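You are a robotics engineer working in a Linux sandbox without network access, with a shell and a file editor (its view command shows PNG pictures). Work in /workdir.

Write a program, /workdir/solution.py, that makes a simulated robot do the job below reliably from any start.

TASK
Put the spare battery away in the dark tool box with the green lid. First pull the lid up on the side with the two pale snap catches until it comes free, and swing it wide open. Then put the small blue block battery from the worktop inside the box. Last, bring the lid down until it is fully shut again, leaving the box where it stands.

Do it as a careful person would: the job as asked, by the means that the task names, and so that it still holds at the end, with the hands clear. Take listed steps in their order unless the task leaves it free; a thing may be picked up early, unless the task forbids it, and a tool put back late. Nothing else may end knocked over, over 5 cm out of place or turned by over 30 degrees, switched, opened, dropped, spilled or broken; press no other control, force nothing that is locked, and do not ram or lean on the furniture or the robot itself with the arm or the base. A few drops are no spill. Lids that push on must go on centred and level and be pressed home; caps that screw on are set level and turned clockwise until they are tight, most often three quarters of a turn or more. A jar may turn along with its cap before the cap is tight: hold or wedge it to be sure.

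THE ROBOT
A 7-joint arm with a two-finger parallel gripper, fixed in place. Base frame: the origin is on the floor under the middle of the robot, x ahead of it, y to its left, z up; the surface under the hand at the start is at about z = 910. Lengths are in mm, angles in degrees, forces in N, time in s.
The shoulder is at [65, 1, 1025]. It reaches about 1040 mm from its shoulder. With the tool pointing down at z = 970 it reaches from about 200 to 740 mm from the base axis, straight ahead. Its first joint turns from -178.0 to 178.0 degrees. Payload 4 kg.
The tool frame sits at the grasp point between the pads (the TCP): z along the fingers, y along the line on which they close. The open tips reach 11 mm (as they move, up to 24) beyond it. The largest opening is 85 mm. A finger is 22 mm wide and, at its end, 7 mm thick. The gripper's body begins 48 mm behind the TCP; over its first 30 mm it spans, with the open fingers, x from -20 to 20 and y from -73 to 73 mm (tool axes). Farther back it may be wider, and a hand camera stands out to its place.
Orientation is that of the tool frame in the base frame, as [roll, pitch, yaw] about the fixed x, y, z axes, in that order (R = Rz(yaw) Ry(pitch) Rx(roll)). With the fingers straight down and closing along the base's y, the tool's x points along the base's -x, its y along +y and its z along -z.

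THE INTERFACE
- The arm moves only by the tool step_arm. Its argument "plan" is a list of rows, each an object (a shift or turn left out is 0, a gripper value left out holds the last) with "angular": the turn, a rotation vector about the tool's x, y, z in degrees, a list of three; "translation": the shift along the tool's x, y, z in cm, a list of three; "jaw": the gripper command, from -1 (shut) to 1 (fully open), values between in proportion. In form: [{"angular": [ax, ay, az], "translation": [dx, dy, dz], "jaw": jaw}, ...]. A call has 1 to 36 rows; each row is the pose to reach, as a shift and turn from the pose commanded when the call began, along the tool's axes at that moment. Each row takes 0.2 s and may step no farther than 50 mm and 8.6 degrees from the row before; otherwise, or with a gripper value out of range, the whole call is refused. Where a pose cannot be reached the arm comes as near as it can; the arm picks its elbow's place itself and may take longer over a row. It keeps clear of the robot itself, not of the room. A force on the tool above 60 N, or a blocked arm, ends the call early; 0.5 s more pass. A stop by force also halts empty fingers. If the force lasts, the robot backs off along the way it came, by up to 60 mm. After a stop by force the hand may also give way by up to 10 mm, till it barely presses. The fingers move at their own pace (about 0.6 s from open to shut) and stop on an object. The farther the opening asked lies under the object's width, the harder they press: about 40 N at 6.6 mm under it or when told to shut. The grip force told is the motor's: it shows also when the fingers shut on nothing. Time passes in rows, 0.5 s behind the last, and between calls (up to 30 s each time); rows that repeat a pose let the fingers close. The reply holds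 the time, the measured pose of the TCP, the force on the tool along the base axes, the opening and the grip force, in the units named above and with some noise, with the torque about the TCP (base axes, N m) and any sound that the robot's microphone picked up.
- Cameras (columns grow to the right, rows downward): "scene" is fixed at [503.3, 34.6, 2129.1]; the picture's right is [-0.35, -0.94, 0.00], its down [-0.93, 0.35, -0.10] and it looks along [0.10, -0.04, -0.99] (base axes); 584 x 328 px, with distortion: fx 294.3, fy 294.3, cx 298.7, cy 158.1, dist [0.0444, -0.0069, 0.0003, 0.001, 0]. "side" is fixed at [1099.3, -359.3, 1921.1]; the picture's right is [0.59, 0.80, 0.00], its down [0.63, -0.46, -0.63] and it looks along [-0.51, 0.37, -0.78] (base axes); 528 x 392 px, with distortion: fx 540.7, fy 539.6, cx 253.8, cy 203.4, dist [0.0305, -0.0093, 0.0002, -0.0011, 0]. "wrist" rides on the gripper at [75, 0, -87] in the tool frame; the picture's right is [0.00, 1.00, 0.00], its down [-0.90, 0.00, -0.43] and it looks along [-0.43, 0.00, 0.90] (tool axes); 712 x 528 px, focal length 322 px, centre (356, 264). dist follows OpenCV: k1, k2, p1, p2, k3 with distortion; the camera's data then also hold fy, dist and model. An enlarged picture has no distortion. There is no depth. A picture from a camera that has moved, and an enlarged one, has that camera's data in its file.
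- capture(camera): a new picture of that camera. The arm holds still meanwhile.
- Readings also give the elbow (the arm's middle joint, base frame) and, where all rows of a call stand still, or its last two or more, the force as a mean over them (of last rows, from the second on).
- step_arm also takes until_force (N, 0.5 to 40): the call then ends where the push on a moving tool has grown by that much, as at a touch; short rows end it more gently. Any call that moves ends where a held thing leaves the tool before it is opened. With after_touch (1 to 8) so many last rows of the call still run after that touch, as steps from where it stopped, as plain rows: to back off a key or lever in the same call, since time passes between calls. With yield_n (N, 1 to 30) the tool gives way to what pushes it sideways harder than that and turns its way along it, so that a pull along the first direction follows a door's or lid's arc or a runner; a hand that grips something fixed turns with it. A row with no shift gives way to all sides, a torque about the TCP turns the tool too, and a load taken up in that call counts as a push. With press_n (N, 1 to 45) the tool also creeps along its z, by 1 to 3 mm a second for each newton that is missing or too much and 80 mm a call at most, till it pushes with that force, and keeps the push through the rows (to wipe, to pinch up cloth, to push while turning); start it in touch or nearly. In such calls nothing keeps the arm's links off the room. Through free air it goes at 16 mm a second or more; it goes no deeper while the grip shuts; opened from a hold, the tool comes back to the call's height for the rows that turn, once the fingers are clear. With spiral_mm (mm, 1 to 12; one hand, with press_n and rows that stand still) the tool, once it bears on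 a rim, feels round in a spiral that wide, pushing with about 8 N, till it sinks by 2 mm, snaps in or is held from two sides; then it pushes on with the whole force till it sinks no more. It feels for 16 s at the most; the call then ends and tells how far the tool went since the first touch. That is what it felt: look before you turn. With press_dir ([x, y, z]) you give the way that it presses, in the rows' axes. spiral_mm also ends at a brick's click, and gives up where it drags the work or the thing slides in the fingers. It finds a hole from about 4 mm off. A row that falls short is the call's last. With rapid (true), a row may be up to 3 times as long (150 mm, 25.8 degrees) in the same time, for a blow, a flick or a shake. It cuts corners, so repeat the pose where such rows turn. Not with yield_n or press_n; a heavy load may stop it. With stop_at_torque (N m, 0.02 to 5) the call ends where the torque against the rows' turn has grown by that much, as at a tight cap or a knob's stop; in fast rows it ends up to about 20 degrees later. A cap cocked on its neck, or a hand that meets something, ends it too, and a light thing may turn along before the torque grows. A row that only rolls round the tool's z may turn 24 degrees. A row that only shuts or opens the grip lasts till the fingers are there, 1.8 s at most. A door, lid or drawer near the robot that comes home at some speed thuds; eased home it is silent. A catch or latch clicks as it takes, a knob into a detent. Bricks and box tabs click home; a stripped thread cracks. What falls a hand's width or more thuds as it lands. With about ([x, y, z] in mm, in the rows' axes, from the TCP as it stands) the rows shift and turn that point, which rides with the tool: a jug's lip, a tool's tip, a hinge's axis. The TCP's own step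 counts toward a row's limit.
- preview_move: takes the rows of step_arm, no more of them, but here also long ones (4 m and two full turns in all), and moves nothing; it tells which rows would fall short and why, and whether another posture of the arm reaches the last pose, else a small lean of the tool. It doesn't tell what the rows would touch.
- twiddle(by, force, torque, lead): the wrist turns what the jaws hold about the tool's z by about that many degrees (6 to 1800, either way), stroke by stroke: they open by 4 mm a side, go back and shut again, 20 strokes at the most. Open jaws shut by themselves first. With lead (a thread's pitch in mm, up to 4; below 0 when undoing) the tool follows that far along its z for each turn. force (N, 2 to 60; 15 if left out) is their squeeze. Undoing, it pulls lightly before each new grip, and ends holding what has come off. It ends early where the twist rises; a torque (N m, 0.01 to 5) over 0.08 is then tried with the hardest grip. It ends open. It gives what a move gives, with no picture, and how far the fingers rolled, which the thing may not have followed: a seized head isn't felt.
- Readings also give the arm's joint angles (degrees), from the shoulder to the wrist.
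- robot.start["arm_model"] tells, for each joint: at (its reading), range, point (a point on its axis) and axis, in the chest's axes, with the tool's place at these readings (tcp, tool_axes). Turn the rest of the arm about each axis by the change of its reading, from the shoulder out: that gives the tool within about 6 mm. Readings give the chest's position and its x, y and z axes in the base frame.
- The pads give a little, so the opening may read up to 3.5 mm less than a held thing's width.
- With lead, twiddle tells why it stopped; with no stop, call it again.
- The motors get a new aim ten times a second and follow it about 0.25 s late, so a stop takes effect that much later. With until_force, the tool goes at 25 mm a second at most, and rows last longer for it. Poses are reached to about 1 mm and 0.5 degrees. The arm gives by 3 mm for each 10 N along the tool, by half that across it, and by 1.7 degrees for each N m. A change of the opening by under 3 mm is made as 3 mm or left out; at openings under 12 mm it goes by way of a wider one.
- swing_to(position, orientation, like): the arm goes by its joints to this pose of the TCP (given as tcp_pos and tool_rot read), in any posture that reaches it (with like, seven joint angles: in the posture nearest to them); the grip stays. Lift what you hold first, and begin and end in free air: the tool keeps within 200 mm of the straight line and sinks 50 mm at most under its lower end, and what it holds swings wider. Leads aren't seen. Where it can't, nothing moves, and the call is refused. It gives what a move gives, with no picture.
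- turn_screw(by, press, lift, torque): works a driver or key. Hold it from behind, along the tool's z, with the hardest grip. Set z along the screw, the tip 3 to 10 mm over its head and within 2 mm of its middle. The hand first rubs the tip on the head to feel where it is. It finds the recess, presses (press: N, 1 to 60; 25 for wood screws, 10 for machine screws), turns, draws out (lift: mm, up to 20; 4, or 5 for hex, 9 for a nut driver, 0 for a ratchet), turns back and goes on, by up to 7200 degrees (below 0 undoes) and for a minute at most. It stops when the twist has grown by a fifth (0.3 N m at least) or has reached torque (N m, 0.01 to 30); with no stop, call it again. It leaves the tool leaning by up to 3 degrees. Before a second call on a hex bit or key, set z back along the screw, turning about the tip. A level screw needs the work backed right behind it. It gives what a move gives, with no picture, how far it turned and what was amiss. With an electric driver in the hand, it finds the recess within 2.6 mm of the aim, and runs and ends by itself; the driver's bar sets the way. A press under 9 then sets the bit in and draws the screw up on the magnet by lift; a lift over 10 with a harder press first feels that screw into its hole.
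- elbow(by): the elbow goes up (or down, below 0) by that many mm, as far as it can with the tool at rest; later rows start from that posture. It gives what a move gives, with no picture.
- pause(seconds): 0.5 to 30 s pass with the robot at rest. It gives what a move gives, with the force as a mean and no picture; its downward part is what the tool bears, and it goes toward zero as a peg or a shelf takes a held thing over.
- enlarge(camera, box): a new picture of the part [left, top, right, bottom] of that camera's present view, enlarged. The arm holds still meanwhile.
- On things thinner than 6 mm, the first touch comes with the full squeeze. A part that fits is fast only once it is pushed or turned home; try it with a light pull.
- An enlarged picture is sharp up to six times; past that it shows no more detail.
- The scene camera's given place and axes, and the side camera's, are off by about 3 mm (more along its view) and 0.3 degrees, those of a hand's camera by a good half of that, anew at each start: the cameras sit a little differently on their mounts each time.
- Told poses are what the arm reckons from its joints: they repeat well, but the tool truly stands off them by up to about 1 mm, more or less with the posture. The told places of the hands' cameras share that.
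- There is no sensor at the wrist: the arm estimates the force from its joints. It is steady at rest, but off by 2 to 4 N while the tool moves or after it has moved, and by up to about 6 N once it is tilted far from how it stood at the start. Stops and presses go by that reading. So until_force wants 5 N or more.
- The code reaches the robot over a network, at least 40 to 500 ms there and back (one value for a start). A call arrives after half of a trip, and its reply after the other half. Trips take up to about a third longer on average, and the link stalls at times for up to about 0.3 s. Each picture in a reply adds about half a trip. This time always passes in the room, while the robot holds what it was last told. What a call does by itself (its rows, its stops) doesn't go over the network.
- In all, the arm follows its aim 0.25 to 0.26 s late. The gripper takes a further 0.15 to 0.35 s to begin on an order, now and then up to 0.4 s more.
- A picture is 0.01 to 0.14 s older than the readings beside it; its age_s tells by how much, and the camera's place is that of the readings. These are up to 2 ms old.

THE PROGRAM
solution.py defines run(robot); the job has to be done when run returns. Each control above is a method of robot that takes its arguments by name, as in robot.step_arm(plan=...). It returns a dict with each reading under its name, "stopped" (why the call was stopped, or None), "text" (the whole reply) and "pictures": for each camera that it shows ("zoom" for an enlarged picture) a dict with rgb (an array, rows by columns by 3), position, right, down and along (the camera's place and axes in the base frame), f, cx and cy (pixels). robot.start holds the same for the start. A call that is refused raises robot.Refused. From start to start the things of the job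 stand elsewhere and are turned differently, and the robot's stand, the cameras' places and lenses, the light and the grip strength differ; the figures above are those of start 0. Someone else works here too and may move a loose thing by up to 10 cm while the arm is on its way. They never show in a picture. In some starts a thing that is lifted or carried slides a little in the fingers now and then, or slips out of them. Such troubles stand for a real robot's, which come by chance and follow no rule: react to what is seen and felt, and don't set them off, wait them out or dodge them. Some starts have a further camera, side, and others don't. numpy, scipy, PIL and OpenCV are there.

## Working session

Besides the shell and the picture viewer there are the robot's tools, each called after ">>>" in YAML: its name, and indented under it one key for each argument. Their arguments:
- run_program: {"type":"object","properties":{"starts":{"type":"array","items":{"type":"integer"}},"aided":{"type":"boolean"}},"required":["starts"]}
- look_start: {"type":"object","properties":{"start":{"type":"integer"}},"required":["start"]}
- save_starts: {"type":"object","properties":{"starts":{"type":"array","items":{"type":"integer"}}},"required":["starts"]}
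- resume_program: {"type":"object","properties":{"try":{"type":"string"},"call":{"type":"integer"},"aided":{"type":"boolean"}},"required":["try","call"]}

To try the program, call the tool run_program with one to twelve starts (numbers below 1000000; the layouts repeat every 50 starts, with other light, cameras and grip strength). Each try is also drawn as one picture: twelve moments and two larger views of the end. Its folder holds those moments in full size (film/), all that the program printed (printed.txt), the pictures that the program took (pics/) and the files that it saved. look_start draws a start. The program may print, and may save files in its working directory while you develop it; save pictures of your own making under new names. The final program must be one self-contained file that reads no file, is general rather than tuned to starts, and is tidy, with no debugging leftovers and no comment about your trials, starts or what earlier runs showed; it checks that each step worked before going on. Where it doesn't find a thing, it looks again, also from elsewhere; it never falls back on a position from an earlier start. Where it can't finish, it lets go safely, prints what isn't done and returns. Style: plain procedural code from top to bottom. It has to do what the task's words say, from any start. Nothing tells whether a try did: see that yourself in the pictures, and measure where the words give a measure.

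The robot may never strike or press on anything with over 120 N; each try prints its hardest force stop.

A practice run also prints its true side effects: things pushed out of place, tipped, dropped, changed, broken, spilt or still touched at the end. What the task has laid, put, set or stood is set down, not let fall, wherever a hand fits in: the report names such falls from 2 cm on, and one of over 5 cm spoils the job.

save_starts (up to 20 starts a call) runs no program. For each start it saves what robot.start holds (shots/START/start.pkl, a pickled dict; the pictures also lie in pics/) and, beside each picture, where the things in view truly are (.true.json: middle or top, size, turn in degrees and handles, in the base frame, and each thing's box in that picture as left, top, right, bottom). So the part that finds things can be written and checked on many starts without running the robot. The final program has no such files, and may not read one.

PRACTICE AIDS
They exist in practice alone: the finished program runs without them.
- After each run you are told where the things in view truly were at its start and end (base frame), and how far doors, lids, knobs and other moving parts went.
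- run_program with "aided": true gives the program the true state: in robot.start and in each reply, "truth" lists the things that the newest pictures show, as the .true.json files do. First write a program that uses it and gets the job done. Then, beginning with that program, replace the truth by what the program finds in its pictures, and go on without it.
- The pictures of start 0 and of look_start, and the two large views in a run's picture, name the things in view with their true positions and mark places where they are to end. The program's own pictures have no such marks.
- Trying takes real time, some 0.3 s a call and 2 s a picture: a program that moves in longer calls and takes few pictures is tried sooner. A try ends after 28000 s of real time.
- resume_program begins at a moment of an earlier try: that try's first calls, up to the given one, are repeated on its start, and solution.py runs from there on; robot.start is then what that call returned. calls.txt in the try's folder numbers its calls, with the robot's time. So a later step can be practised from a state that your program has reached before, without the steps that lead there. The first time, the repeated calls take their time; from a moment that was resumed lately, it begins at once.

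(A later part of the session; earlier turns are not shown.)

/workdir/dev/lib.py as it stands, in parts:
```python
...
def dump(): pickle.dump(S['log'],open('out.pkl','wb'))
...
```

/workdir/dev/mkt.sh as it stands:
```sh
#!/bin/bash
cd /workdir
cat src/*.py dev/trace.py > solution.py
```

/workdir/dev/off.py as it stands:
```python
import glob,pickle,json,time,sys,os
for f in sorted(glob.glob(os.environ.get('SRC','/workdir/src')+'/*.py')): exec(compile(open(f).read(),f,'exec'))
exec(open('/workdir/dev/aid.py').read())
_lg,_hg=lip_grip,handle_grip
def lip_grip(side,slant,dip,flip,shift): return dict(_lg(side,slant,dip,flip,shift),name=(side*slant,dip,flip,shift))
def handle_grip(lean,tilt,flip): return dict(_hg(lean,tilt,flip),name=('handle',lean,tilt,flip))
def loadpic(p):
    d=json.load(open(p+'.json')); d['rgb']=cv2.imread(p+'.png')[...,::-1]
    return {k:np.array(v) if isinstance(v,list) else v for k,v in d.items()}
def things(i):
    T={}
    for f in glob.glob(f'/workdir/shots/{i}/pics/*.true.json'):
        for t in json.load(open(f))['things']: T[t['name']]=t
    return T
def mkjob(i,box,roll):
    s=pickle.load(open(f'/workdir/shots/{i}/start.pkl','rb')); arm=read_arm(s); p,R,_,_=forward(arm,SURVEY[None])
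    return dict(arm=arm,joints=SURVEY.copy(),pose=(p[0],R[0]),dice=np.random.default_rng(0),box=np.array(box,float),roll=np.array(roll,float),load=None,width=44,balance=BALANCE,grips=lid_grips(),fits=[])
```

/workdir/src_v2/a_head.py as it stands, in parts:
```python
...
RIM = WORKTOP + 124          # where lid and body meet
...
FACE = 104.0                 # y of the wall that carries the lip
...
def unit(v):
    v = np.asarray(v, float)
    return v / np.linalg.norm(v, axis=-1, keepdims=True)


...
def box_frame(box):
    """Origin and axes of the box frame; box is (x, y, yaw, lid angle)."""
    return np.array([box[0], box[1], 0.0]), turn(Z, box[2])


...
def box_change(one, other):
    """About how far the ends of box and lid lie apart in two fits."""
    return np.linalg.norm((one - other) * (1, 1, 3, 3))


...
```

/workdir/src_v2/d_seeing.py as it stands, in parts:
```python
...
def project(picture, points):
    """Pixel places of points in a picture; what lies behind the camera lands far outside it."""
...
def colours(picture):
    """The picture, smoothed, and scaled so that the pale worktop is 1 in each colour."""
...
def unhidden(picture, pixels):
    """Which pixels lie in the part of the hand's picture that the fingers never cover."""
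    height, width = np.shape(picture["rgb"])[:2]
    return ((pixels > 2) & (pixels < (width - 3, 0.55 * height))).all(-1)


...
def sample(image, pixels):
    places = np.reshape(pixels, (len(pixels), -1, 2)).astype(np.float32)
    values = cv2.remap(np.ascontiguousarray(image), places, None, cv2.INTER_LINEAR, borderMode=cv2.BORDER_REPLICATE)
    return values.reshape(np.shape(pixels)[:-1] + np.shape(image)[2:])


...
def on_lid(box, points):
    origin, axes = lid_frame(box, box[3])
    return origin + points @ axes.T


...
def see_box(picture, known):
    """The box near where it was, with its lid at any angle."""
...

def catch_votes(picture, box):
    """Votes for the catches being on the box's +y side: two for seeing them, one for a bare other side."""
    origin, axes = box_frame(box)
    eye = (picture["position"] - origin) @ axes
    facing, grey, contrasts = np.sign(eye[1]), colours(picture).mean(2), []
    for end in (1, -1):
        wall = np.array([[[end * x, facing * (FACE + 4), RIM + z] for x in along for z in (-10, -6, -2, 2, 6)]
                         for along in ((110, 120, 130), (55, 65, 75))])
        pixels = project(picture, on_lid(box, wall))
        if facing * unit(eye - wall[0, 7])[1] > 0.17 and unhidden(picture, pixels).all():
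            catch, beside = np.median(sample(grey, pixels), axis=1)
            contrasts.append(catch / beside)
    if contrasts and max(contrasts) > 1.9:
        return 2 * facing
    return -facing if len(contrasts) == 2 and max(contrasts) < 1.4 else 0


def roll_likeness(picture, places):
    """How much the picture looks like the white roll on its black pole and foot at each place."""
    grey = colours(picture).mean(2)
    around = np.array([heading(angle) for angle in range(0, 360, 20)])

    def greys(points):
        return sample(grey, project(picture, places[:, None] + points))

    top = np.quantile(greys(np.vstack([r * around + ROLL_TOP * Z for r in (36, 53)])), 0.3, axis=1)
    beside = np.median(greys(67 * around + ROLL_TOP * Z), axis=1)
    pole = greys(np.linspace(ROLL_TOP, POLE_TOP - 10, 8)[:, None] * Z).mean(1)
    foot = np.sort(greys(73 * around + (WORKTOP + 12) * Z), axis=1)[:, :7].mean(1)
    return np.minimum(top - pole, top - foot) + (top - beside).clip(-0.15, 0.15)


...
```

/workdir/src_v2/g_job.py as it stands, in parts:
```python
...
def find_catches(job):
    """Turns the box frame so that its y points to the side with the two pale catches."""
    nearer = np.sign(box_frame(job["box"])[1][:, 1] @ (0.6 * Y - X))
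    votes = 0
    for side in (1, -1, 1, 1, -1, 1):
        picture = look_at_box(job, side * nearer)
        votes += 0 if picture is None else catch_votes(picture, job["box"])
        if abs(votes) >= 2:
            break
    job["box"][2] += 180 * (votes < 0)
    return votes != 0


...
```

View /workdir/dev/a.png

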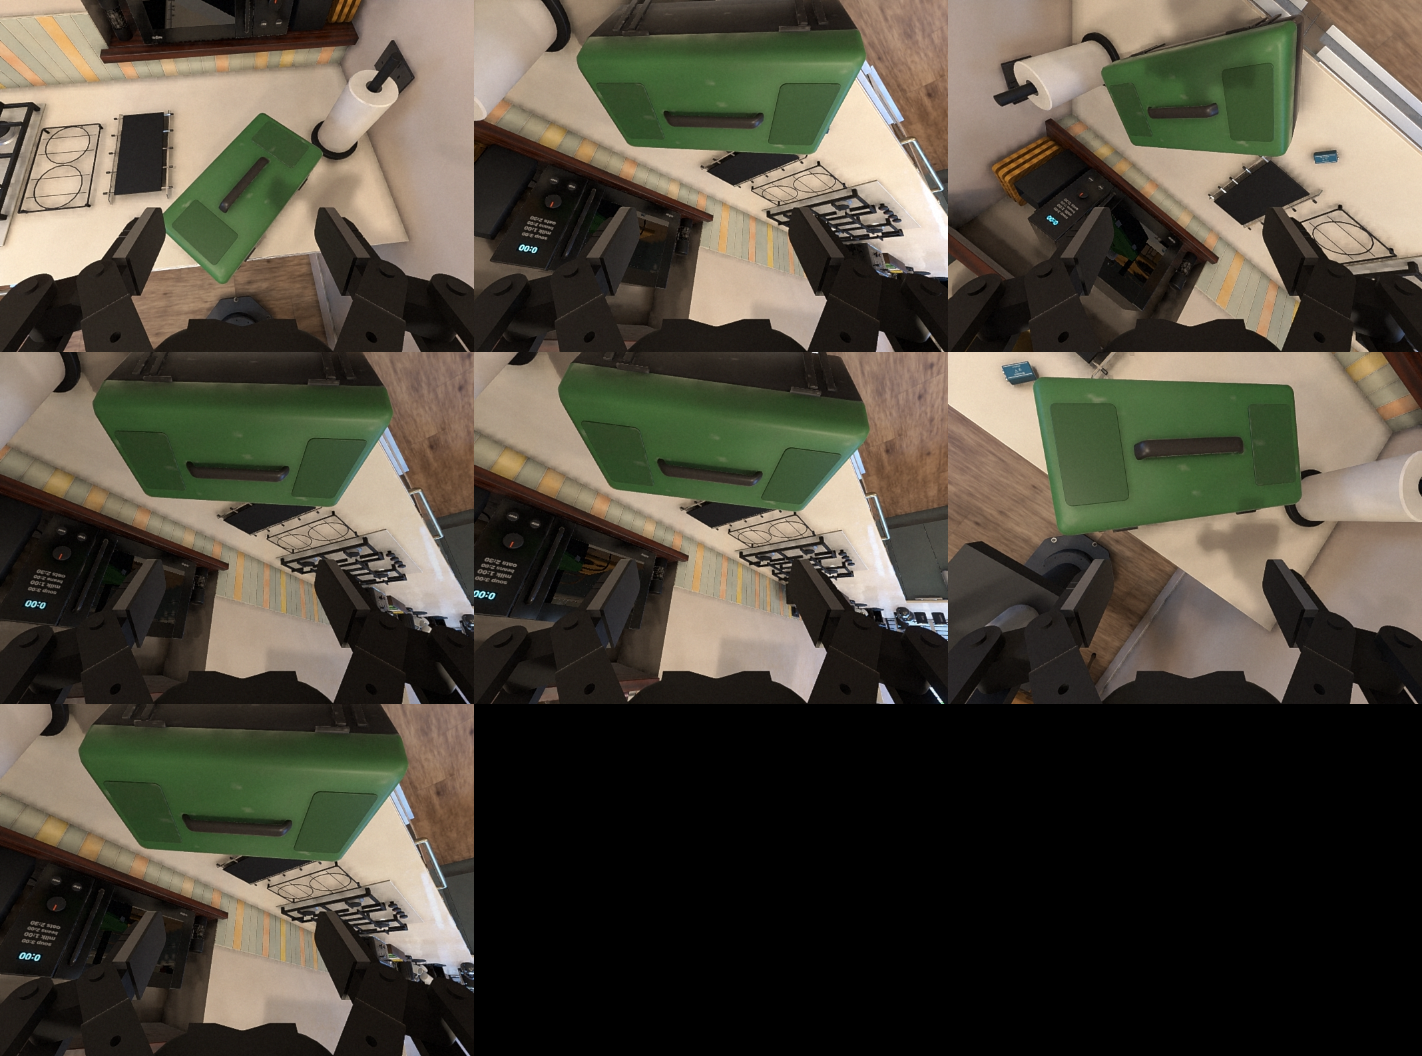

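```bash
cd /workdir && cat > dev/cv2x.py <<'E'
exec(open('/workdir/dev/off.py').read())
import re
LAY=pickle.load(open('/workdir/dev/lay40.pkl','rb'))
rows=[]
for d in sorted(glob.glob('/workdir/runs/0[1-9]*_start*')):
    n=int(d.split('start')[1]); 
    if n%50>=40: continue
    b0=LAY[n%50][0]
    for f in sorted(glob.glob(d+'/pics/*_wrist.png'))[1:8]:
        pic=loadpic(f[:-4])
        try: b=see_box(pic,b0)
        except Exception as e: continue
        if b is None or b[3]!=0 or box_change(b,b0)>25: continue
        o,a=box_frame(b); eye=(pic['position']-o)@a; facing=np.sign(eye[1]); C=colours(pic)
        def col(xs,zs,y=FACE+4):
            P=np.array([[x,facing*y,RIM+z] for x in xs for z in zs]); px=project(pic,on_lid(b,P))
            return np.median(sample(C,px),axis=0).reshape(-1,3)[0] if unhidden(pic,px).all() else None
        for end in (1,-1):
            s=facing*unit(eye-(end*120,facing*108,RIM))[1]
            c=col([end*x for x in (110,120,130)],(-10,-6,-2,2,6)); w=col([end*x for x in (55,65,75)],(-10,-6,-2,2,6))
            cu=col([end*x for x in (110,120,130)],(7,10,13)); wu=col([end*x for x in (55,65,75)],(7,10,13))
            cl=col([end*x for x in (110,120,130)],(-8,-13,-18)); wl=col([end*x for x in (55,65,75)],(-8,-13,-18))
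            if s>0.05 and all(v is not None for v in (c,w,cu,wu,cl,wl)): rows.append((f,facing,s,c,w,cu,wu,cl,wl))
pickle.dump(rows,open('/workdir/dev/catchrows.pkl','wb')); print(len(rows))
E
time python3 dev/cv2x.py; python3 - <<'E'
import pickle,numpy as np
np.set_printoptions(precision=2,suppress=True,linewidth=200)
R=pickle.load(open('/workdir/dev/catchrows.pkl','rb'))
for r in R:
    if '153' in r[0]: print(r[0][-14:],r[1],round(r[2],2),*r[3:])
feat={'old':lambda r:r[3].mean()/r[4].mean(),'abs':lambda r:r[3].mean(),'upRed':lambda r:r[5][0]/r[6][0],'upblue':lambda r:r[5][2]/r[6][2],'up_rg':lambda r:(r[5][0]+r[5][2])/r[5][1]/((r[6][0]+r[6][2])/r[6][1]),'low':lambda r:r[7].mean()/r[8].mean(),'lowabs':lambda r:r[7].mean()}
for lo,hi in((.05,.17),(.17,.3),(.3,1)):
  print('slant',lo,hi)
  for k,f in feat.items():
    o=[]
    for side in (1,-1):
        v=np.array([f(r) for r in R if r[1]==side and lo<r[2]<=hi]); o.append((len(v),np.quantile(v,[0,.02,.5,.98,1])))
    print('  ',k.ljust(7),'catch',*o[0],'hinge',*o[1])
E
```

```text
465
/019_wrist.png -1.0 0.38 [0.22 0.22 0.2 ] [0.21 0.21 0.19] [0.27 0.3  0.25] [0.48 0.54 0.45] [0.2  0.19 0.18] [0.24 0.23 0.21]
/019_wrist.png -1.0 0.42 [0.28 0.27 0.25] [0.19 0.18 0.18] [0.28 0.33 0.29] [0.35 0.39 0.33] [0.15 0.15 0.13] [0.19 0.19 0.18]
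/026_wrist.png -1.0 0.06 [0.42 0.4  0.37] [0.33 0.31 0.29] [0.35 0.32 0.29] [0.32 0.31 0.29] [0.49 0.46 0.44] [0.29 0.27 0.24]
/026_wrist.png -1.0 0.08 [0.3  0.28 0.27] [0.49 0.46 0.44] [0.21 0.19 0.19] [0.48 0.47 0.45] [0.38 0.37 0.35] [0.42 0.4  0.38]
/033_wrist.png -1.0 0.41 [0.22 0.21 0.2 ] [0.21 0.2  0.18] [0.28 0.31 0.27] [0.46 0.52 0.42] [0.19 0.17 0.16] [0.22 0.21 0.2 ]
/033_wrist.png -1.0 0.43 [0.26 0.25 0.24] [0.18 0.17 0.16] [0.24 0.29 0.23] [0.34 0.4  0.32] [0.14 0.13 0.12] [0.18 0.17 0.16]
/037_wrist.png -1.0 0.46 [0.24 0.24 0.22] [0.21 0.2  0.19] [0.27 0.33 0.26] [0.4  0.47 0.37] [0.18 0.17 0.16] [0.22 0.22 0.2 ]
/037_wrist.png -1.0 0.46 [0.26 0.26 0.25] [0.18 0.17 0.17] [0.22 0.28 0.22] [0.3  0.37 0.27] [0.14 0.14 0.13] [0.18 0.17 0.17]
/051_wrist.png -1.0 0.42 [0.23 0.22 0.21] [0.21 0.2  0.18] [0.28 0.34 0.26] [0.44 0.51 0.41] [0.19 0.18 0.17] [0.22 0.22 0.2 ]
/051_wrist.png -1.0 0.44 [0.26 0.25 0.24] [0.17 0.17 0.17] [0.24 0.28 0.23] [0.33 0.39 0.3 ] [0.15 0.14 0.13] [0.17 0.16 0.16]
slant 0.05 0.17
   old     catch 47 [0.96 1.12 1.97 3.12 3.85] hinge 50 [0.45 0.51 0.85 1.71 1.87]
   abs     catch 47 [0.31 0.37 0.72 0.96 1.01] hinge 50 [0.2  0.2  0.29 0.68 0.69]
   upRed   catch 47 [0.46 1.05 2.01 2.88 3.79] hinge 50 [0.41 0.44 0.78 1.62 2.05]
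   upblue  catch 47 [0.44 0.97 2.05 3.16 4.11] hinge 50 [0.42 0.46 0.84 1.54 2.21]
   up_rg   catch 47 [0.97 0.98 1.03 1.1  1.13] hinge 50 [0.95 0.96 1.   1.05 1.05]
   low     catch 47 [0.61 0.97 1.83 2.99 3.3 ] hinge 50 [0.49 0.52 0.81 1.61 1.76]
   lowabs  catch 47 [0.39 0.41 0.75 0.94 0.98] hinge 50 [0.24 0.24 0.32 0.68 0.75]
slant 0.17 0.3
   old     catch 52 [1.24 1.62 2.78 3.79 3.94] hinge 75 [0.68 0.79 1.04 1.25 1.38]
   abs     catch 52 [0.3  0.31 0.66 0.86 0.88] hinge 75 [0.11 0.13 0.26 0.35 0.38]
   upRed   catch 52 [0.8  1.05 2.83 4.02 4.15] hinge 75 [0.48 0.64 0.85 1.11 1.17]
   upblue  catch 52 [0.77 1.05 2.76 3.81 4.  ] hinge 75 [0.46 0.61 0.86 1.24 1.29]
   up_rg   catch 52 [0.96 0.97 1.06 1.15 1.17] hinge 75 [0.91 0.92 1.   1.06 1.06]
   low     catch 52 [1.24 1.35 2.48 3.32 3.33] hinge 75 [0.6  0.69 0.93 1.1  1.13]
   lowabs  catch 52 [0.29 0.31 0.64 0.87 0.9 ] hinge 75 [0.09 0.12 0.26 0.36 0.37]
slant 0.3 1
   old     catch 63 [1.25 1.34 3.31 4.36 4.77] hinge 178 [0.75 0.8  1.08 1.49 1.63]
   abs     catch 63 [0.27 0.29 0.75 0.95 0.96] hinge 178 [0.1  0.12 0.25 0.36 0.38]
   upRed   catch 63 [1.07 1.15 2.18 3.66 3.89] hinge 178 [0.36 0.45 0.68 0.91 1.  ]
   upblue  catch 63 [0.92 1.02 2.02 3.41 3.97] hinge 178 [0.36 0.42 0.68 0.89 1.05]
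   up_rg   catch 63 [0.96 1.01 1.22 1.39 1.42] hinge 178 [0.86 0.9  1.01 1.1  1.14]
   low     catch 63 [1.54 1.65 3.26 4.07 4.38] hinge 178 [0.63 0.75 0.9  1.13 1.2 ]
   lowabs  catch 63 [0.3  0.31 0.75 0.94 0.95] hinge 178 [0.09 0.13 0.21 0.31 0.32]
real	1m23.808s
user	1m19.413s
sys	0m3.816s
```

```bash
cd /workdir && python3 - <<'E'
import pickle,numpy as np,collections
np.set_printoptions(precision=2,suppress=True,linewidth=200)
R=pickle.load(open('/workdir/dev/catchrows.pkl','rb'))
f=lambda r:np.sqrt(r[5].mean()/r[6].mean()*r[7].mean()/r[8].mean())
g=lambda r:np.sqrt(r[5][0]/r[6][0]*r[7][0]/r[8][0])
for F in (f,g):
 for lo,hi in((.05,.11),(.11,.17),(.17,.3),(.3,1)):
    o=[]
    for side in (1,-1):
        v=np.array([F(r) for r in R if r[1]==side and lo<r[2]<=hi]); o.append((len(v),np.quantile(v,[0,.02,.1,.5,.9,.98,1])))
    print(lo,'catch',*o[0],'hinge',*o[1])
for r in R:
    if r[1]==1 and r[2]>.17 and f(r)<1.6: print(r[0][14:],round(r[2],2),round(f(r),2),r[5],r[6],r[7],r[8])
E
```

```text
0.05 catch 19 [1.13 1.13 1.15 1.66 1.92 2.03 2.07] hinge 22 [0.46 0.51 0.57 0.71 1.35 1.73 1.85]
0.11 catch 28 [1.16 1.38 1.73 2.09 2.37 3.13 3.58] hinge 28 [0.55 0.6  0.71 0.83 0.95 0.97 0.97]
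0.17 catch 52 [1.15 1.48 2.09 2.62 3.13 3.55 3.58] hinge 75 [0.66 0.69 0.78 0.91 0.99 1.05 1.08]
0.3 catch 63 [1.22 1.28 1.86 2.56 2.97 3.31 3.67] hinge 178 [0.6  0.62 0.69 0.78 0.85 0.93 1.03]
0.05 catch 19 [1.1  1.1  1.13 1.68 1.87 2.08 2.17] hinge 22 [0.44 0.49 0.56 0.71 1.36 1.7  1.78]
0.11 catch 28 [1.16 1.39 1.71 2.13 2.37 3.05 3.49] hinge 28 [0.55 0.59 0.69 0.81 0.93 0.94 0.94]
0.17 catch 52 [1.21 1.51 2.1  2.66 3.17 3.7  3.76] hinge 75 [0.69 0.7  0.78 0.9  0.97 1.06 1.1 ]
0.3 catch 63 [1.4  1.43 2.   2.76 3.22 3.54 3.65] hinge 178 [0.59 0.62 0.68 0.78 0.87 0.95 1.03]
013_start10/pics/042_wrist.png 0.3 1.15 [0.33 0.31 0.3 ] [0.32 0.34 0.29] [0.34 0.31 0.28] [0.24 0.23 0.22]
014_start10/pics/015_wrist.png 0.5 1.27 [0.29 0.28 0.25] [0.26 0.33 0.25] [0.34 0.3  0.27] [0.19 0.18 0.18]
023_start10/pics/016_wrist.png 0.5 1.3 [0.3  0.29 0.26] [0.26 0.34 0.25] [0.36 0.32 0.29] [0.2  0.19 0.18]
028_start36/pics/017_wrist.png 0.43 1.35 [0.39 0.34 0.32] [0.36 0.42 0.34] [0.39 0.35 0.33] [0.19 0.18 0.17]
030_start60/pics/016_wrist.png 0.5 1.32 [0.31 0.29 0.27] [0.25 0.32 0.24] [0.36 0.31 0.28] [0.2  0.19 0.19]
033_start150/pics/024_wrist.png 0.21 1.47 [0.34 0.33 0.32] [0.42 0.48 0.42] [0.57 0.56 0.55] [0.2  0.19 0.19]
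033_start160/pics/015_wrist.png 0.51 1.22 [0.29 0.27 0.25] [0.25 0.34 0.24] [0.34 0.3  0.27] [0.2  0.2  0.19]
```

```bash
cd /workdir && python3 - <<'E'
p='src/d_seeing.py'; s=open(p).read()
a=s.index('def catch_votes'); b=s.index('def roll_likeness')
s=s[:a]+'''def catch_votes(picture, box):
    """How strongly the picture tells that the catches are on the box's +y side, or below zero on the other.

    Above and below the rim a catch is paler than the wall beside it; a hinge is not.
    """
    origin, axes = box_frame(box)
    eye = (picture["position"] - origin) @ axes
    facing, red, votes = np.sign(eye[1]), colours(picture)[..., 0], 0.0
    for end in (1, -1):
        wall = np.array([[[end * x, facing * (FACE + 4), RIM + z] for x in along for z in heights]
                         for along in ((110, 120, 130), (55, 65, 75)) for heights in ((7, 10, 13), (-8, -13, -18))])
        pixels = project(picture, on_lid(box, wall))
        if facing * unit(eye - wall[0, 4])[1] > 0.14 and unhidden(picture, pixels).all():
            above, below, lid, body = np.median(sample(red, pixels), axis=1) + 0.01
            votes += facing * np.log(np.sqrt(above * below / (lid * body)) / 1.15)
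    return votes


'''+s[b:]
open(p,'w').write(s)
p='src/g_job.py'; s=open(p).read()
s=s.replace("if abs(votes) >= 2:","if abs(votes) > 0.8:").replace("    return votes != 0\n","    return abs(votes) > 0.2\n")
open(p,'w').write(s)
E
cat > dev/cv3.py <<'E'
exec(open('/workdir/dev/off.py').read())
LAY=pickle.load(open('/workdir/dev/lay40.pkl','rb')); V=[]
for d in sorted(glob.glob('/workdir/runs/0[1-9]*_start*')):
    n=int(d.split('start')[1])
    if n%50>=40: continue
    b0=LAY[n%50][0]; vs=[]
    for f in sorted(glob.glob(d+'/pics/*_wrist.png'))[2:8]:
        pic=loadpic(f[:-4]); b=see_box(pic,b0)
        if b is None or b[3]!=0 or box_change(b,b0)>25: continue
        v=catch_votes(pic,b); vs.append(round(float(v),2))
        if v: V.append(v)
    if vs and (min(vs)<0 or sum(vs)<0.8 or n==153): print(d[14:],vs)
print(len(V),np.quantile(V,[0,.02,.1,.5,.9]).round(2))
E
python3 dev/cv3.py; bash dev/final.sh
```

```text
013_start28 [0.0, 0.34]
014_start2 [0.55, 0.0]
014_start3 [0.57, 0.22]
014_start5 [0.5]
015_start15 [0.52, 0.0]
028_start39 [0.79]
033_start150 [0.0, 0.27]
033_start153 [0.86, 0.0, 0.88, 0.82, 0.0, 0.79]
033_start156 [0.73]
185 [0.2 0.3 0.5 0.8 1.8]
```

>>> run_program:
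  starts: [153,162,163,164,165,166,167,168,169,170,171,172]
  aided: false

```text
start 153: the program ran to its end; ended at 227 s after 133 calls; force stops 0; side effects: none; picture: runs/034_start153/film.png
truly, at the start (base frame, mm): tool box lid middle [586.0, -69.0, 1077.0], turned to -0.0 degrees (shut 0.0, open 105.0); new battery middle [547.0, 258.0, 918.0], turned 148.0 degrees; tool box middle [585.0, -70.0, 971.0], turned 135.0 degrees
truly, at the end (base frame, mm): tool box lid middle [586.0, -68.0, 1077.0], turned to -0.0 degrees (shut 0.0, open 105.0); new battery middle [524.0, -3.0, 922.0], turned 135.0 degrees; tool box middle [586.0, -68.0, 971.0], turned 135.0 degrees
truly, parts that move: tool box lid turns from 0 (shut) to 105 (open) degrees: -0 at the start, -0 to 105 on the way, -0 at the end; cutlery drawer slides from 0 (shut) to 430 (open) mm: 0 at the start, 0 to 0 on the way, 0 at the end
The battery slipped out of the fingers.
Done: the battery is in the tool box and the lid is shut.

start 162: the program ran to its end; ended at 425 s after 233 calls; force stops 0; side effects: none; picture: runs/034_start162/film.png
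truly, at the start (base frame, mm): tool box lid middle [529.0, -41.0, 1077.0], turned to -0.0 degrees (shut 0.0, open 105.0); new battery middle [537.0, 124.0, 918.0], turned -152.0 degrees; tool box middle [529.0, -40.0, 971.0], turned 5.0 degrees
truly, at the end (base frame, mm): tool box lid middle [529.0, -39.0, 1077.0], turned to -0.0 degrees (shut 0.0, open 105.0); new battery middle [500.0, -54.0, 922.0], turned -130.0 degrees; tool box middle [529.0, -38.0, 971.0], turned 5.0 degrees
truly, parts that move: tool box lid turns from 0 (shut) to 105 (open) degrees: -0 at the start, -0 to 105 on the way, -0 at the end; cutlery drawer slides from 0 (shut) to 430 (open) mm: 0 at the start, 0 to 0 on the way, 0 at the end; utensil drawer slides from 0 (shut) to 430 (open) mm: 0 at the start, 0 to 0 on the way, 0 at the end; plate drawer slides from 0 (shut) to 430 (open) mm: 0 at the start, 0 to 0 on the way, 0 at the end
The battery slipped out of the fingers.
Done: the battery is in the tool box and the lid is shut.

start 163: the program ran to its end; ended at 216 s after 110 calls; force stops 0; side effects: none; picture: runs/034_start163/film.png
truly, at the start (base frame, mm): tool box lid middle [707.0, -199.0, 1077.0], turned to -0.0 degrees (shut 0.0, open 105.0); new battery middle [571.0, -29.0, 918.0], turned -51.0 degrees; tool box middle [707.0, -200.0, 971.0], turned -176.0 degrees; roasting trivet middle [745.0, 150.0, 922.0], turned -90.0 degrees
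truly, at the end (base frame, mm): tool box lid middle [707.0, -199.0, 1077.0], turned to -0.0 degrees (shut 0.0, open 105.0); new battery middle [711.0, -231.0, 922.0], turned -41.0 degrees; tool box middle [707.0, -200.0, 971.0], turned -176.0 degrees
truly, parts that move: tool box lid turns from 0 (shut) to 105 (open) degrees: -0 at the start, -0 to 105 on the way, -0 at the end; microwave door turns from 0 (shut) to 95 (open) degrees: 0 at the start, 0 to 0 on the way, 0 at the end; front side wall socket switch turns from 0 (shut) to 16 (open) degrees: 16 at the start, 16 to 16 on the way, 16 at the end; back side wall socket switch turns from 0 (shut) to 16 (open) degrees: 16 at the start, 16 to 16 on the way, 16 at the end; microwave time dial turns from 0 (shut) to 300 (open) degrees: 0 at the start, 0 to 0 on the way, 0 at the end; microwave start button slides from 0 (shut) to 2 (open) mm: -0 at the start, -0 to -0 on the way, -0 at the end; microwave stop button slides from 0 (shut) to 2 (open) mm: -0 at the start, -0 to -0 on the way, -0 at the end
Done: the battery is in the tool box and the lid is shut.

start 164: the program ran to its end; ended at 478 s after 238 calls; force stops 0; side effects: none; picture: runs/034_start164/film.png
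truly, at the start (base frame, mm): tool box lid middle [548.0, -118.0, 1077.0], turned to -0.0 degrees (shut 0.0, open 105.0); new battery middle [402.0, 248.0, 918.0], turned -158.0 degrees; tool box middle [548.0, -117.0, 971.0], turned 8.0 degrees; roasting trivet middle [695.0, 200.0, 922.0], turned -90.0 degrees
truly, at the end (base frame, mm): tool box lid middle [549.0, -120.0, 1077.0], turned to -0.0 degrees (shut 0.0, open 105.0); new battery middle [473.0, -148.0, 922.0], turned -142.0 degrees; tool box middle [548.0, -119.0, 971.0], turned 8.0 degrees
truly, parts that move: tool box lid turns from 0 (shut) to 105 (open) degrees: -0 at the start, -0 to 105 on the way, -0 at the end; front side wall socket switch turns from 0 (shut) to 16 (open) degrees: 16 at the start, 16 to 16 on the way, 16 at the end; back side wall socket switch turns from 0 (shut) to 16 (open) degrees: 16 at the start, 16 to 16 on the way, 16 at the end
The battery slipped out of the fingers.
The battery slipped out of the fingers.
The battery slipped out of the fingers.
The battery slipped out of the fingers.
Done: the battery is in the tool box and the lid is shut.

start 165: the program ran to its end; ended at 263 s after 138 calls; force stops 0; side effects: none; picture: runs/034_start165/film.png
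truly, at the start (base frame, mm): tool box lid middle [862.0, -152.0, 1077.0], turned to -0.0 degrees (shut 0.0, open 105.0); new battery middle [579.0, 165.0, 918.0], turned 138.0 degrees; tool box middle [862.0, -151.0, 971.0], turned -1.0 degrees
truly, at the end (base frame, mm): tool box lid middle [864.0, -151.0, 1077.0], turned to -0.0 degrees (shut 0.0, open 105.0); new battery middle [803.0, -164.0, 922.0], turned 149.0 degrees; tool box middle [864.0, -150.0, 971.0], turned -1.0 degrees
truly, parts that move: tool box lid turns from 0 (shut) to 105 (open) degrees: -0 at the start, -0 to 105 on the way, -0 at the end; cutlery drawer slides from 0 (shut) to 430 (open) mm: 0 at the start, 0 to 0 on the way, 0 at the end; microwave door turns from 0 (shut) to 95 (open) degrees: 0 at the start, 0 to 0 on the way, 0 at the end; microwave stop button slides from 0 (shut) to 2 (open) mm: -0 at the start, -0 to -0 on the way, -0 at the end; microwave time dial turns from 0 (shut) to 300 (open) degrees: 0 at the start, 0 to 0 on the way, 0 at the end; microwave start button slides from 0 (shut) to 2 (open) mm: -0 at the start, -0 to -0 on the way, -0 at the end; utensil drawer slides from 0 (shut) to 430 (open) mm: 0 at the start, 0 to 0 on the way, 0 at the end; pepper mill head turns from 0 (shut) to 360 (open) degrees: -0 at the start, -0 to -0 on the way, -0 at the end
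Done: the battery is in the tool box and the lid is shut.

start 166: the program ran to its end; ended at 225 s after 121 calls; force stops 0; side effects: none; picture: runs/034_start166/film.png
truly, at the start (base frame, mm): tool box lid middle [757.0, -94.0, 1077.0], turned to -0.0 degrees (shut 0.0, open 105.0); new battery middle [453.0, 286.0, 918.0], turned -130.0 degrees; tool box middle [757.0, -95.0, 971.0], turned 156.0 degrees; utensil drawer middle [565.0, -246.0, 800.0], slid to 0.0 (shut 0.0, open 430.0)
truly, at the end (base frame, mm): tool box lid middle [757.0, -95.0, 1077.0], turned to -0.0 degrees (shut 0.0, open 105.0); new battery middle [693.0, -52.0, 922.0], turned -174.0 degrees; tool box middle [756.0, -96.0, 971.0], turned 156.0 degrees
truly, parts that move: tool box lid turns from 0 (shut) to 105 (open) degrees: -0 at the start, -0 to 105 on the way, -0 at the end; utensil drawer slides from 0 (shut) to 430 (open) mm: 0 at the start, 0 to 0 on the way, 0 at the end; microwave door turns from 0 (shut) to 95 (open) degrees: 0 at the start, 0 to 0 on the way, 0 at the end; pepper mill head turns from 0 (shut) to 360 (open) degrees: -0 at the start, -0 to -0 on the way, -0 at the end; microwave stop button slides from 0 (shut) to 2 (open) mm: -0 at the start, -0 to -0 on the way, -0 at the end; microwave time dial turns from 0 (shut) to 300 (open) degrees: 0 at the start, 0 to 0 on the way, 0 at the end; microwave start button slides from 0 (shut) to 2 (open) mm: -0 at the start, -0 to -0 on the way, -0 at the end
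Done: the battery is in the tool box and the lid is shut.

start 167: the program ran to its end; ended at 463 s after 213 calls; force stops 0; side effects: none; picture: runs/034_start167/film.png
truly, at the start (base frame, mm): tool box lid middle [740.0, -113.0, 1077.0], turned to -0.0 degrees (shut 0.0, open 105.0); new battery middle [451.0, 400.0, 918.0], turned 9.0 degrees; tool box middle [741.0, -114.0, 971.0], turned -150.0 degrees
truly, at the end (base frame, mm): tool box lid middle [741.0, -114.0, 1077.0], turned to -0.0 degrees (shut 0.0, open 105.0); new battery middle [684.0, -162.0, 922.0], turned -15.0 degrees; tool box middle [742.0, -115.0, 971.0], turned -150.0 degrees
truly, parts that move: tool box lid turns from 0 (shut) to 105 (open) degrees: -0 at the start, -0 to 105 on the way, -0 at the end; pepper mill head turns from 0 (shut) to 360 (open) degrees: -0 at the start, -0 to -0 on the way, -0 at the end; microwave door turns from 0 (shut) to 95 (open) degrees: 0 at the start, 0 to 0 on the way, 0 at the end; microwave time dial turns from 0 (shut) to 300 (open) degrees: 0 at the start, 0 to 0 on the way, 0 at the end; microwave stop button slides from 0 (shut) to 2 (open) mm: -0 at the start, -0 to -0 on the way, -0 at the end; microwave start button slides from 0 (shut) to 2 (open) mm: -0 at the start, -0 to -0 on the way, -0 at the end
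The battery slipped out of the fingers.
The battery slipped out of the fingers.
Done: the battery is in the tool box and the lid is shut.

start 168: the program ran to its end; ended at 359 s after 187 calls; force stops 0; side effects: none; picture: runs/034_start168/film.png
truly, at the start (base frame, mm): tool box lid middle [824.0, -172.0, 1077.0], turned to -0.0 degrees (shut 0.0, open 105.0); new battery middle [605.0, 12.0, 918.0], turned -95.0 degrees; tool box middle [824.0, -171.0, 971.0], turned 12.0 degrees; roasting trivet middle [745.0, 200.0, 922.0], turned -90.0 degrees
truly, at the end (base frame, mm): tool box lid middle [824.0, -172.0, 1077.0], turned to -0.0 degrees (shut 0.0, open 105.0); new battery middle [737.0, -203.0, 922.0], turned -33.0 degrees; tool box middle [824.0, -171.0, 971.0], turned 12.0 degrees
truly, parts that move: tool box lid turns from 0 (shut) to 105 (open) degrees: -0 at the start, -0 to 105 on the way, -0 at the end; microwave door turns from 0 (shut) to 95 (open) degrees: 0 at the start, 0 to 0 on the way, 0 at the end; microwave time dial turns from 0 (shut) to 300 (open) degrees: 0 at the start, 0 to 0 on the way, 0 at the end; microwave stop button slides from 0 (shut) to 2 (open) mm: -0 at the start, -0 to -0 on the way, -0 at the end; microwave start button slides from 0 (shut) to 2 (open) mm: -0 at the start, -0 to -0 on the way, -0 at the end; front side wall socket switch turns from 0 (shut) to 16 (open) degrees: 16 at the start, 16 to 16 on the way, 16 at the end; back side wall socket switch turns from 0 (shut) to 16 (open) degrees: 16 at the start, 16 to 16 on the way, 16 at the end
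The lip could not be used, so the lid was moved by its carrying handle.
The battery slipped out of the fingers.
The battery slipped out of the fingers.
The battery slipped out of the fingers.
The battery slipped out of the fingers.
The lip could not be used, so the lid was moved by its carrying handle.
Done: the battery is in the tool box and the lid is shut.

start 169: the program ran to its end; ended at 375 s after 201 calls; force stops 0; side effects: none; picture: runs/034_start169/film.png
truly, at the start (base frame, mm): tool box lid middle [642.0, 22.0, 1077.0], turned to -0.0 degrees (shut 0.0, open 105.0); new battery middle [445.0, 217.0, 918.0], turned -93.0 degrees; tool box middle [642.0, 23.0, 971.0], turned -1.0 degrees; roasting trivet middle [695.0, 250.0, 922.0], turned -90.0 degrees
truly, at the end (base frame, mm): tool box lid middle [642.0, 22.0, 1077.0], turned to -0.0 degrees (shut 0.0, open 105.0); new battery middle [643.0, 9.0, 927.0], turned -46.0 degrees; tool box middle [642.0, 23.0, 971.0], turned -1.0 degrees
truly, parts that move: tool box lid turns from 0 (shut) to 105 (open) degrees: -0 at the start, -0 to 105 on the way, -0 at the end; microwave time dial turns from 0 (shut) to 300 (open) degrees: 0 at the start, 0 to 0 on the way, 0 at the end; microwave stop button slides from 0 (shut) to 2 (open) mm: -0 at the start, -0 to -0 on the way, -0 at the end; microwave start button slides from 0 (shut) to 2 (open) mm: -0 at the start, -0 to -0 on the way, -0 at the end; microwave door turns from 0 (shut) to 95 (open) degrees: 0 at the start, 0 to 0 on the way, 0 at the end; front side wall socket switch turns from 0 (shut) to 16 (open) degrees: 16 at the start, 16 to 16 on the way, 16 at the end; back side wall socket switch turns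 from 0 (shut) to 16 (open) degrees: 16 at the start, 16 to 16 on the way, 16 at the end; pepper mill head turns from 0 (shut) to 360 (open) degrees: -0 at the start, -0 to -0 on the way, -0 at the end
The battery slipped out of the fingers.
The battery slipped out of the fingers.
Done: the battery is in the tool box and the lid is shut.

start 170: the program ran to its end; ended at 256 s after 123 calls; force stops 0; side effects: none; picture: runs/034_start170/film.png
truly, at the start (base frame, mm): tool box lid middle [683.0, -123.0, 1077.0], turned to -0.0 degrees (shut 0.0, open 105.0); new battery middle [408.0, 166.0, 918.0], turned -18.0 degrees; tool box middle [682.0, -122.0, 971.0], turned 31.0 degrees
truly, at the end (base frame, mm): tool box lid middle [686.0, -124.0, 1077.0], turned to -0.0 degrees (shut 0.0, open 105.0); new battery middle [662.0, -141.0, 922.0], turned -148.0 degrees; tool box middle [685.0, -123.0, 971.0], turned 31.0 degrees
truly, parts that move: tool box lid turns from 0 (shut) to 105 (open) degrees: -0 at the start, -0 to 105 on the way, -0 at the end; microwave time dial turns from 0 (shut) to 300 (open) degrees: 0 at the start, 0 to 0 on the way, 0 at the end; microwave door turns from 0 (shut) to 95 (open) degrees: 0 at the start, 0 to 0 on the way, 0 at the end; microwave stop button slides from 0 (shut) to 2 (open) mm: -0 at the start, -0 to -0 on the way, -0 at the end; microwave start button slides from 0 (shut) to 2 (open) mm: -0 at the start, -0 to -0 on the way, -0 at the end
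Done: the battery is in the tool box and the lid is shut.

start 171: the program ran to its end; ended at 285 s after 137 calls; force stops 0; side effects: none; picture: runs/034_start171/film.png
truly, at the start (base frame, mm): tool box lid middle [788.0, -60.0, 1077.0], turned to -0.0 degrees (shut 0.0, open 105.0); new battery middle [396.0, 264.0, 918.0], turned 176.0 degrees; tool box middle [788.0, -61.0, 971.0], turned 165.0 degrees
truly, at the end (base frame, mm): tool box lid middle [789.0, -58.0, 1077.0], turned to -0.0 degrees (shut 0.0, open 105.0); new battery middle [789.0, -56.0, 922.0], turned -14.0 degrees; tool box middle [788.0, -59.0, 971.0], turned 166.0 degrees
truly, parts that move: tool box lid turns from 0 (shut) to 105 (open) degrees: -0 at the start, -0 to 105 on the way, -0 at the end; front side wall socket switch turns from 0 (shut) to 16 (open) degrees: 16 at the start, 16 to 16 on the way, 16 at the end; back side wall socket switch turns from 0 (shut) to 16 (open) degrees: 16 at the start, 16 to 16 on the way, 16 at the end; cutlery drawer slides from 0 (shut) to 430 (open) mm: 0 at the start, 0 to 0 on the way, 0 at the end; microwave door turns from 0 (shut) to 95 (open) degrees: 0 at the start, 0 to 0 on the way, 0 at the end; microwave stop button slides from 0 (shut) to 2 (open) mm: -0 at the start, -0 to -0 on the way, -0 at the end; microwave time dial turns from 0 (shut) to 300 (open) degrees: 0 at the start, 0 to 0 on the way, 0 at the end; microwave start button slides from 0 (shut) to 2 (open) mm: -0 at the start, -0 to -0 on the way, -0 at the end
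Done: the battery is in the tool box and the lid is shut.

start 172: the program ran to its end; ended at 250 s after 129 calls; force stops 0; side effects: none; picture: runs/034_start172/film.png
truly, at the start (base frame, mm): tool box lid middle [725.0, -209.0, 1077.0], turned to -0.0 degrees (shut 0.0, open 105.0); new battery middle [545.0, 27.0, 918.0], turned -126.0 degrees; tool box middle [725.0, -208.0, 971.0], turned 17.0 degrees; kitchen roll middle [730.0, -460.0, 1042.0], turned -90.0 degrees; roasting trivet middle [745.0, 200.0, 922.0], turned -90.0 degrees
truly, at the end (base frame, mm): tool box lid middle [725.0, -208.0, 1077.0], turned to -0.0 degrees (shut 0.0, open 105.0); new battery middle [660.0, -244.0, 922.0], turned -13.0 degrees; tool box middle [724.0, -207.0, 971.0], turned 17.0 degrees
truly, parts that move: tool box lid turns from 0 (shut) to 105 (open) degrees: -0 at the start, -0 to 105 on the way, -0 at the end; microwave door turns from 0 (shut) to 95 (open) degrees: 0 at the start, 0 to 0 on the way, 0 at the end; microwave stop button slides from 0 (shut) to 2 (open) mm: -0 at the start, -0 to -0 on the way, -0 at the end; front side wall socket switch turns from 0 (shut) to 16 (open) degrees: 16 at the start, 16 to 16 on the way, 16 at the end; back side wall socket switch turns from 0 (shut) to 16 (open) degrees: 16 at the start, 16 to 16 on the way, 16 at the end; pepper mill head turns from 0 (shut) to 360 (open) degrees: -0 at the start, -0 to -0 on the way, -0 at the end
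The lip could not be used, so the lid was moved by its carrying handle.
The lip could not be used, so the lid was moved by its carrying handle.
Done: the battery is in the tool box and the lid is shut.
```

```bash
cd /workdir && ls runs/034_start164; head -5 runs/034_start164/calls.txt; for s in 164 168 167 169; do echo == $s; grep -n -i -B7 'left the tool' runs/034_start$s/calls.txt | cut -c1-150 | head -40; done
```

```text
calls.txt
film
film.png
pics
printed.txt
solution.py
1 2.1 s step_arm
2 7.5 s step_arm
3 13.1 s swing_to
4 14.3 s pause
5 14.6 s capture
== 164
== 168
== 167
== 169
```

View /workdir/runs/034_start164/film.png

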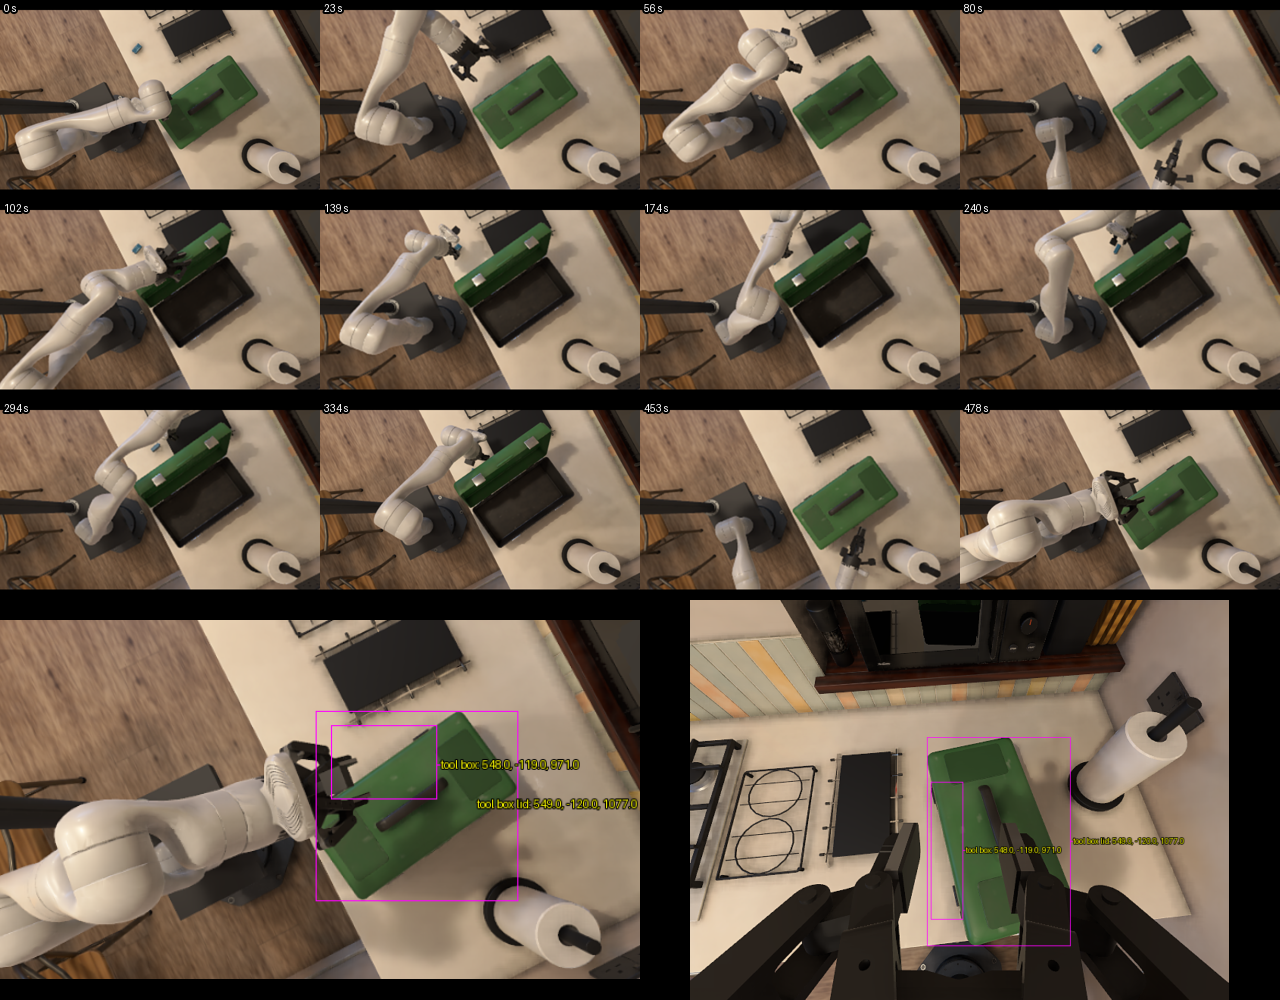

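```bash
cd /workdir && bash dev/mkt.sh
```

```text
(no output)
```

>>> run_program:
  starts: [164,168]
  aided: true

```text
start 164: the program ran to its end; ended at 331 s after 185 calls; force stops 0; side effects: none; picture: runs/035_start164/film.png
truly, at the start (base frame, mm): tool box lid middle [548.0, -118.0, 1077.0], turned to -0.0 degrees (shut 0.0, open 105.0); new battery middle [402.0, 248.0, 918.0], turned -158.0 degrees; tool box middle [548.0, -117.0, 971.0], turned 8.0 degrees; roasting trivet middle [695.0, 200.0, 922.0], turned -90.0 degrees
truly, at the end (base frame, mm): tool box lid middle [548.0, -120.0, 1077.0], turned to -0.0 degrees (shut 0.0, open 105.0); new battery middle [546.0, -135.0, 922.0], turned 158.0 degrees; tool box middle [548.0, -119.0, 971.0], turned 8.0 degrees
truly, parts that move: tool box lid turns from 0 (shut) to 105 (open) degrees: -0 at the start, -0 to 105 on the way, -0 at the end; front side wall socket switch turns from 0 (shut) to 16 (open) degrees: 16 at the start, 16 to 16 on the way, 16 at the end; back side wall socket switch turns from 0 (shut) to 16 (open) degrees: 16 at the start, 16 to 16 on the way, 16 at the end; microwave door turns from 0 (shut) to 95 (open) degrees: 0 at the start, 0 to 0 on the way, 0 at the end
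The battery slipped out of the fingers.
Done: the battery is in the tool box and the lid is shut.

start 168: the program ran to its end; ended at 359 s after 198 calls; force stops 0; side effects: none; picture: runs/035_start168/film.png
truly, at the start (base frame, mm): tool box lid middle [824.0, -172.0, 1077.0], turned to -0.0 degrees (shut 0.0, open 105.0); new battery middle [605.0, 12.0, 918.0], turned -95.0 degrees; tool box middle [824.0, -171.0, 971.0], turned 12.0 degrees; roasting trivet middle [745.0, 200.0, 922.0], turned -90.0 degrees
truly, at the end (base frame, mm): tool box lid middle [824.0, -172.0, 1077.0], turned to -0.0 degrees (shut 0.0, open 105.0); new battery middle [751.0, -201.0, 922.0], turned 147.0 degrees; tool box middle [824.0, -171.0, 971.0], turned 12.0 degrees
truly, parts that move: tool box lid turns from 0 (shut) to 105 (open) degrees: -0 at the start, -0 to 105 on the way, -0 at the end; microwave door turns from 0 (shut) to 95 (open) degrees: 0 at the start, 0 to 0 on the way, 0 at the end; microwave time dial turns from 0 (shut) to 300 (open) degrees: 0 at the start, 0 to 0 on the way, 0 at the end; microwave stop button slides from 0 (shut) to 2 (open) mm: -0 at the start, -0 to -0 on the way, -0 at the end; microwave start button slides from 0 (shut) to 2 (open) mm: -0 at the start, -0 to -0 on the way, -0 at the end; front side wall socket switch turns from 0 (shut) to 16 (open) degrees: 16 at the start, 16 to 16 on the way, 16 at the end; back side wall socket switch turns from 0 (shut) to 16 (open) degrees: 16 at the start, 16 to 16 on the way, 16 at the end
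The lip could not be used, so the lid was moved by its carrying handle.
The battery slipped out of the fingers.
The battery slipped out of the fingers.
The battery slipped out of the fingers.
The lip could not be used, so the lid was moved by its carrying handle.
Done: the battery is in the tool box and the lid is shut.
```

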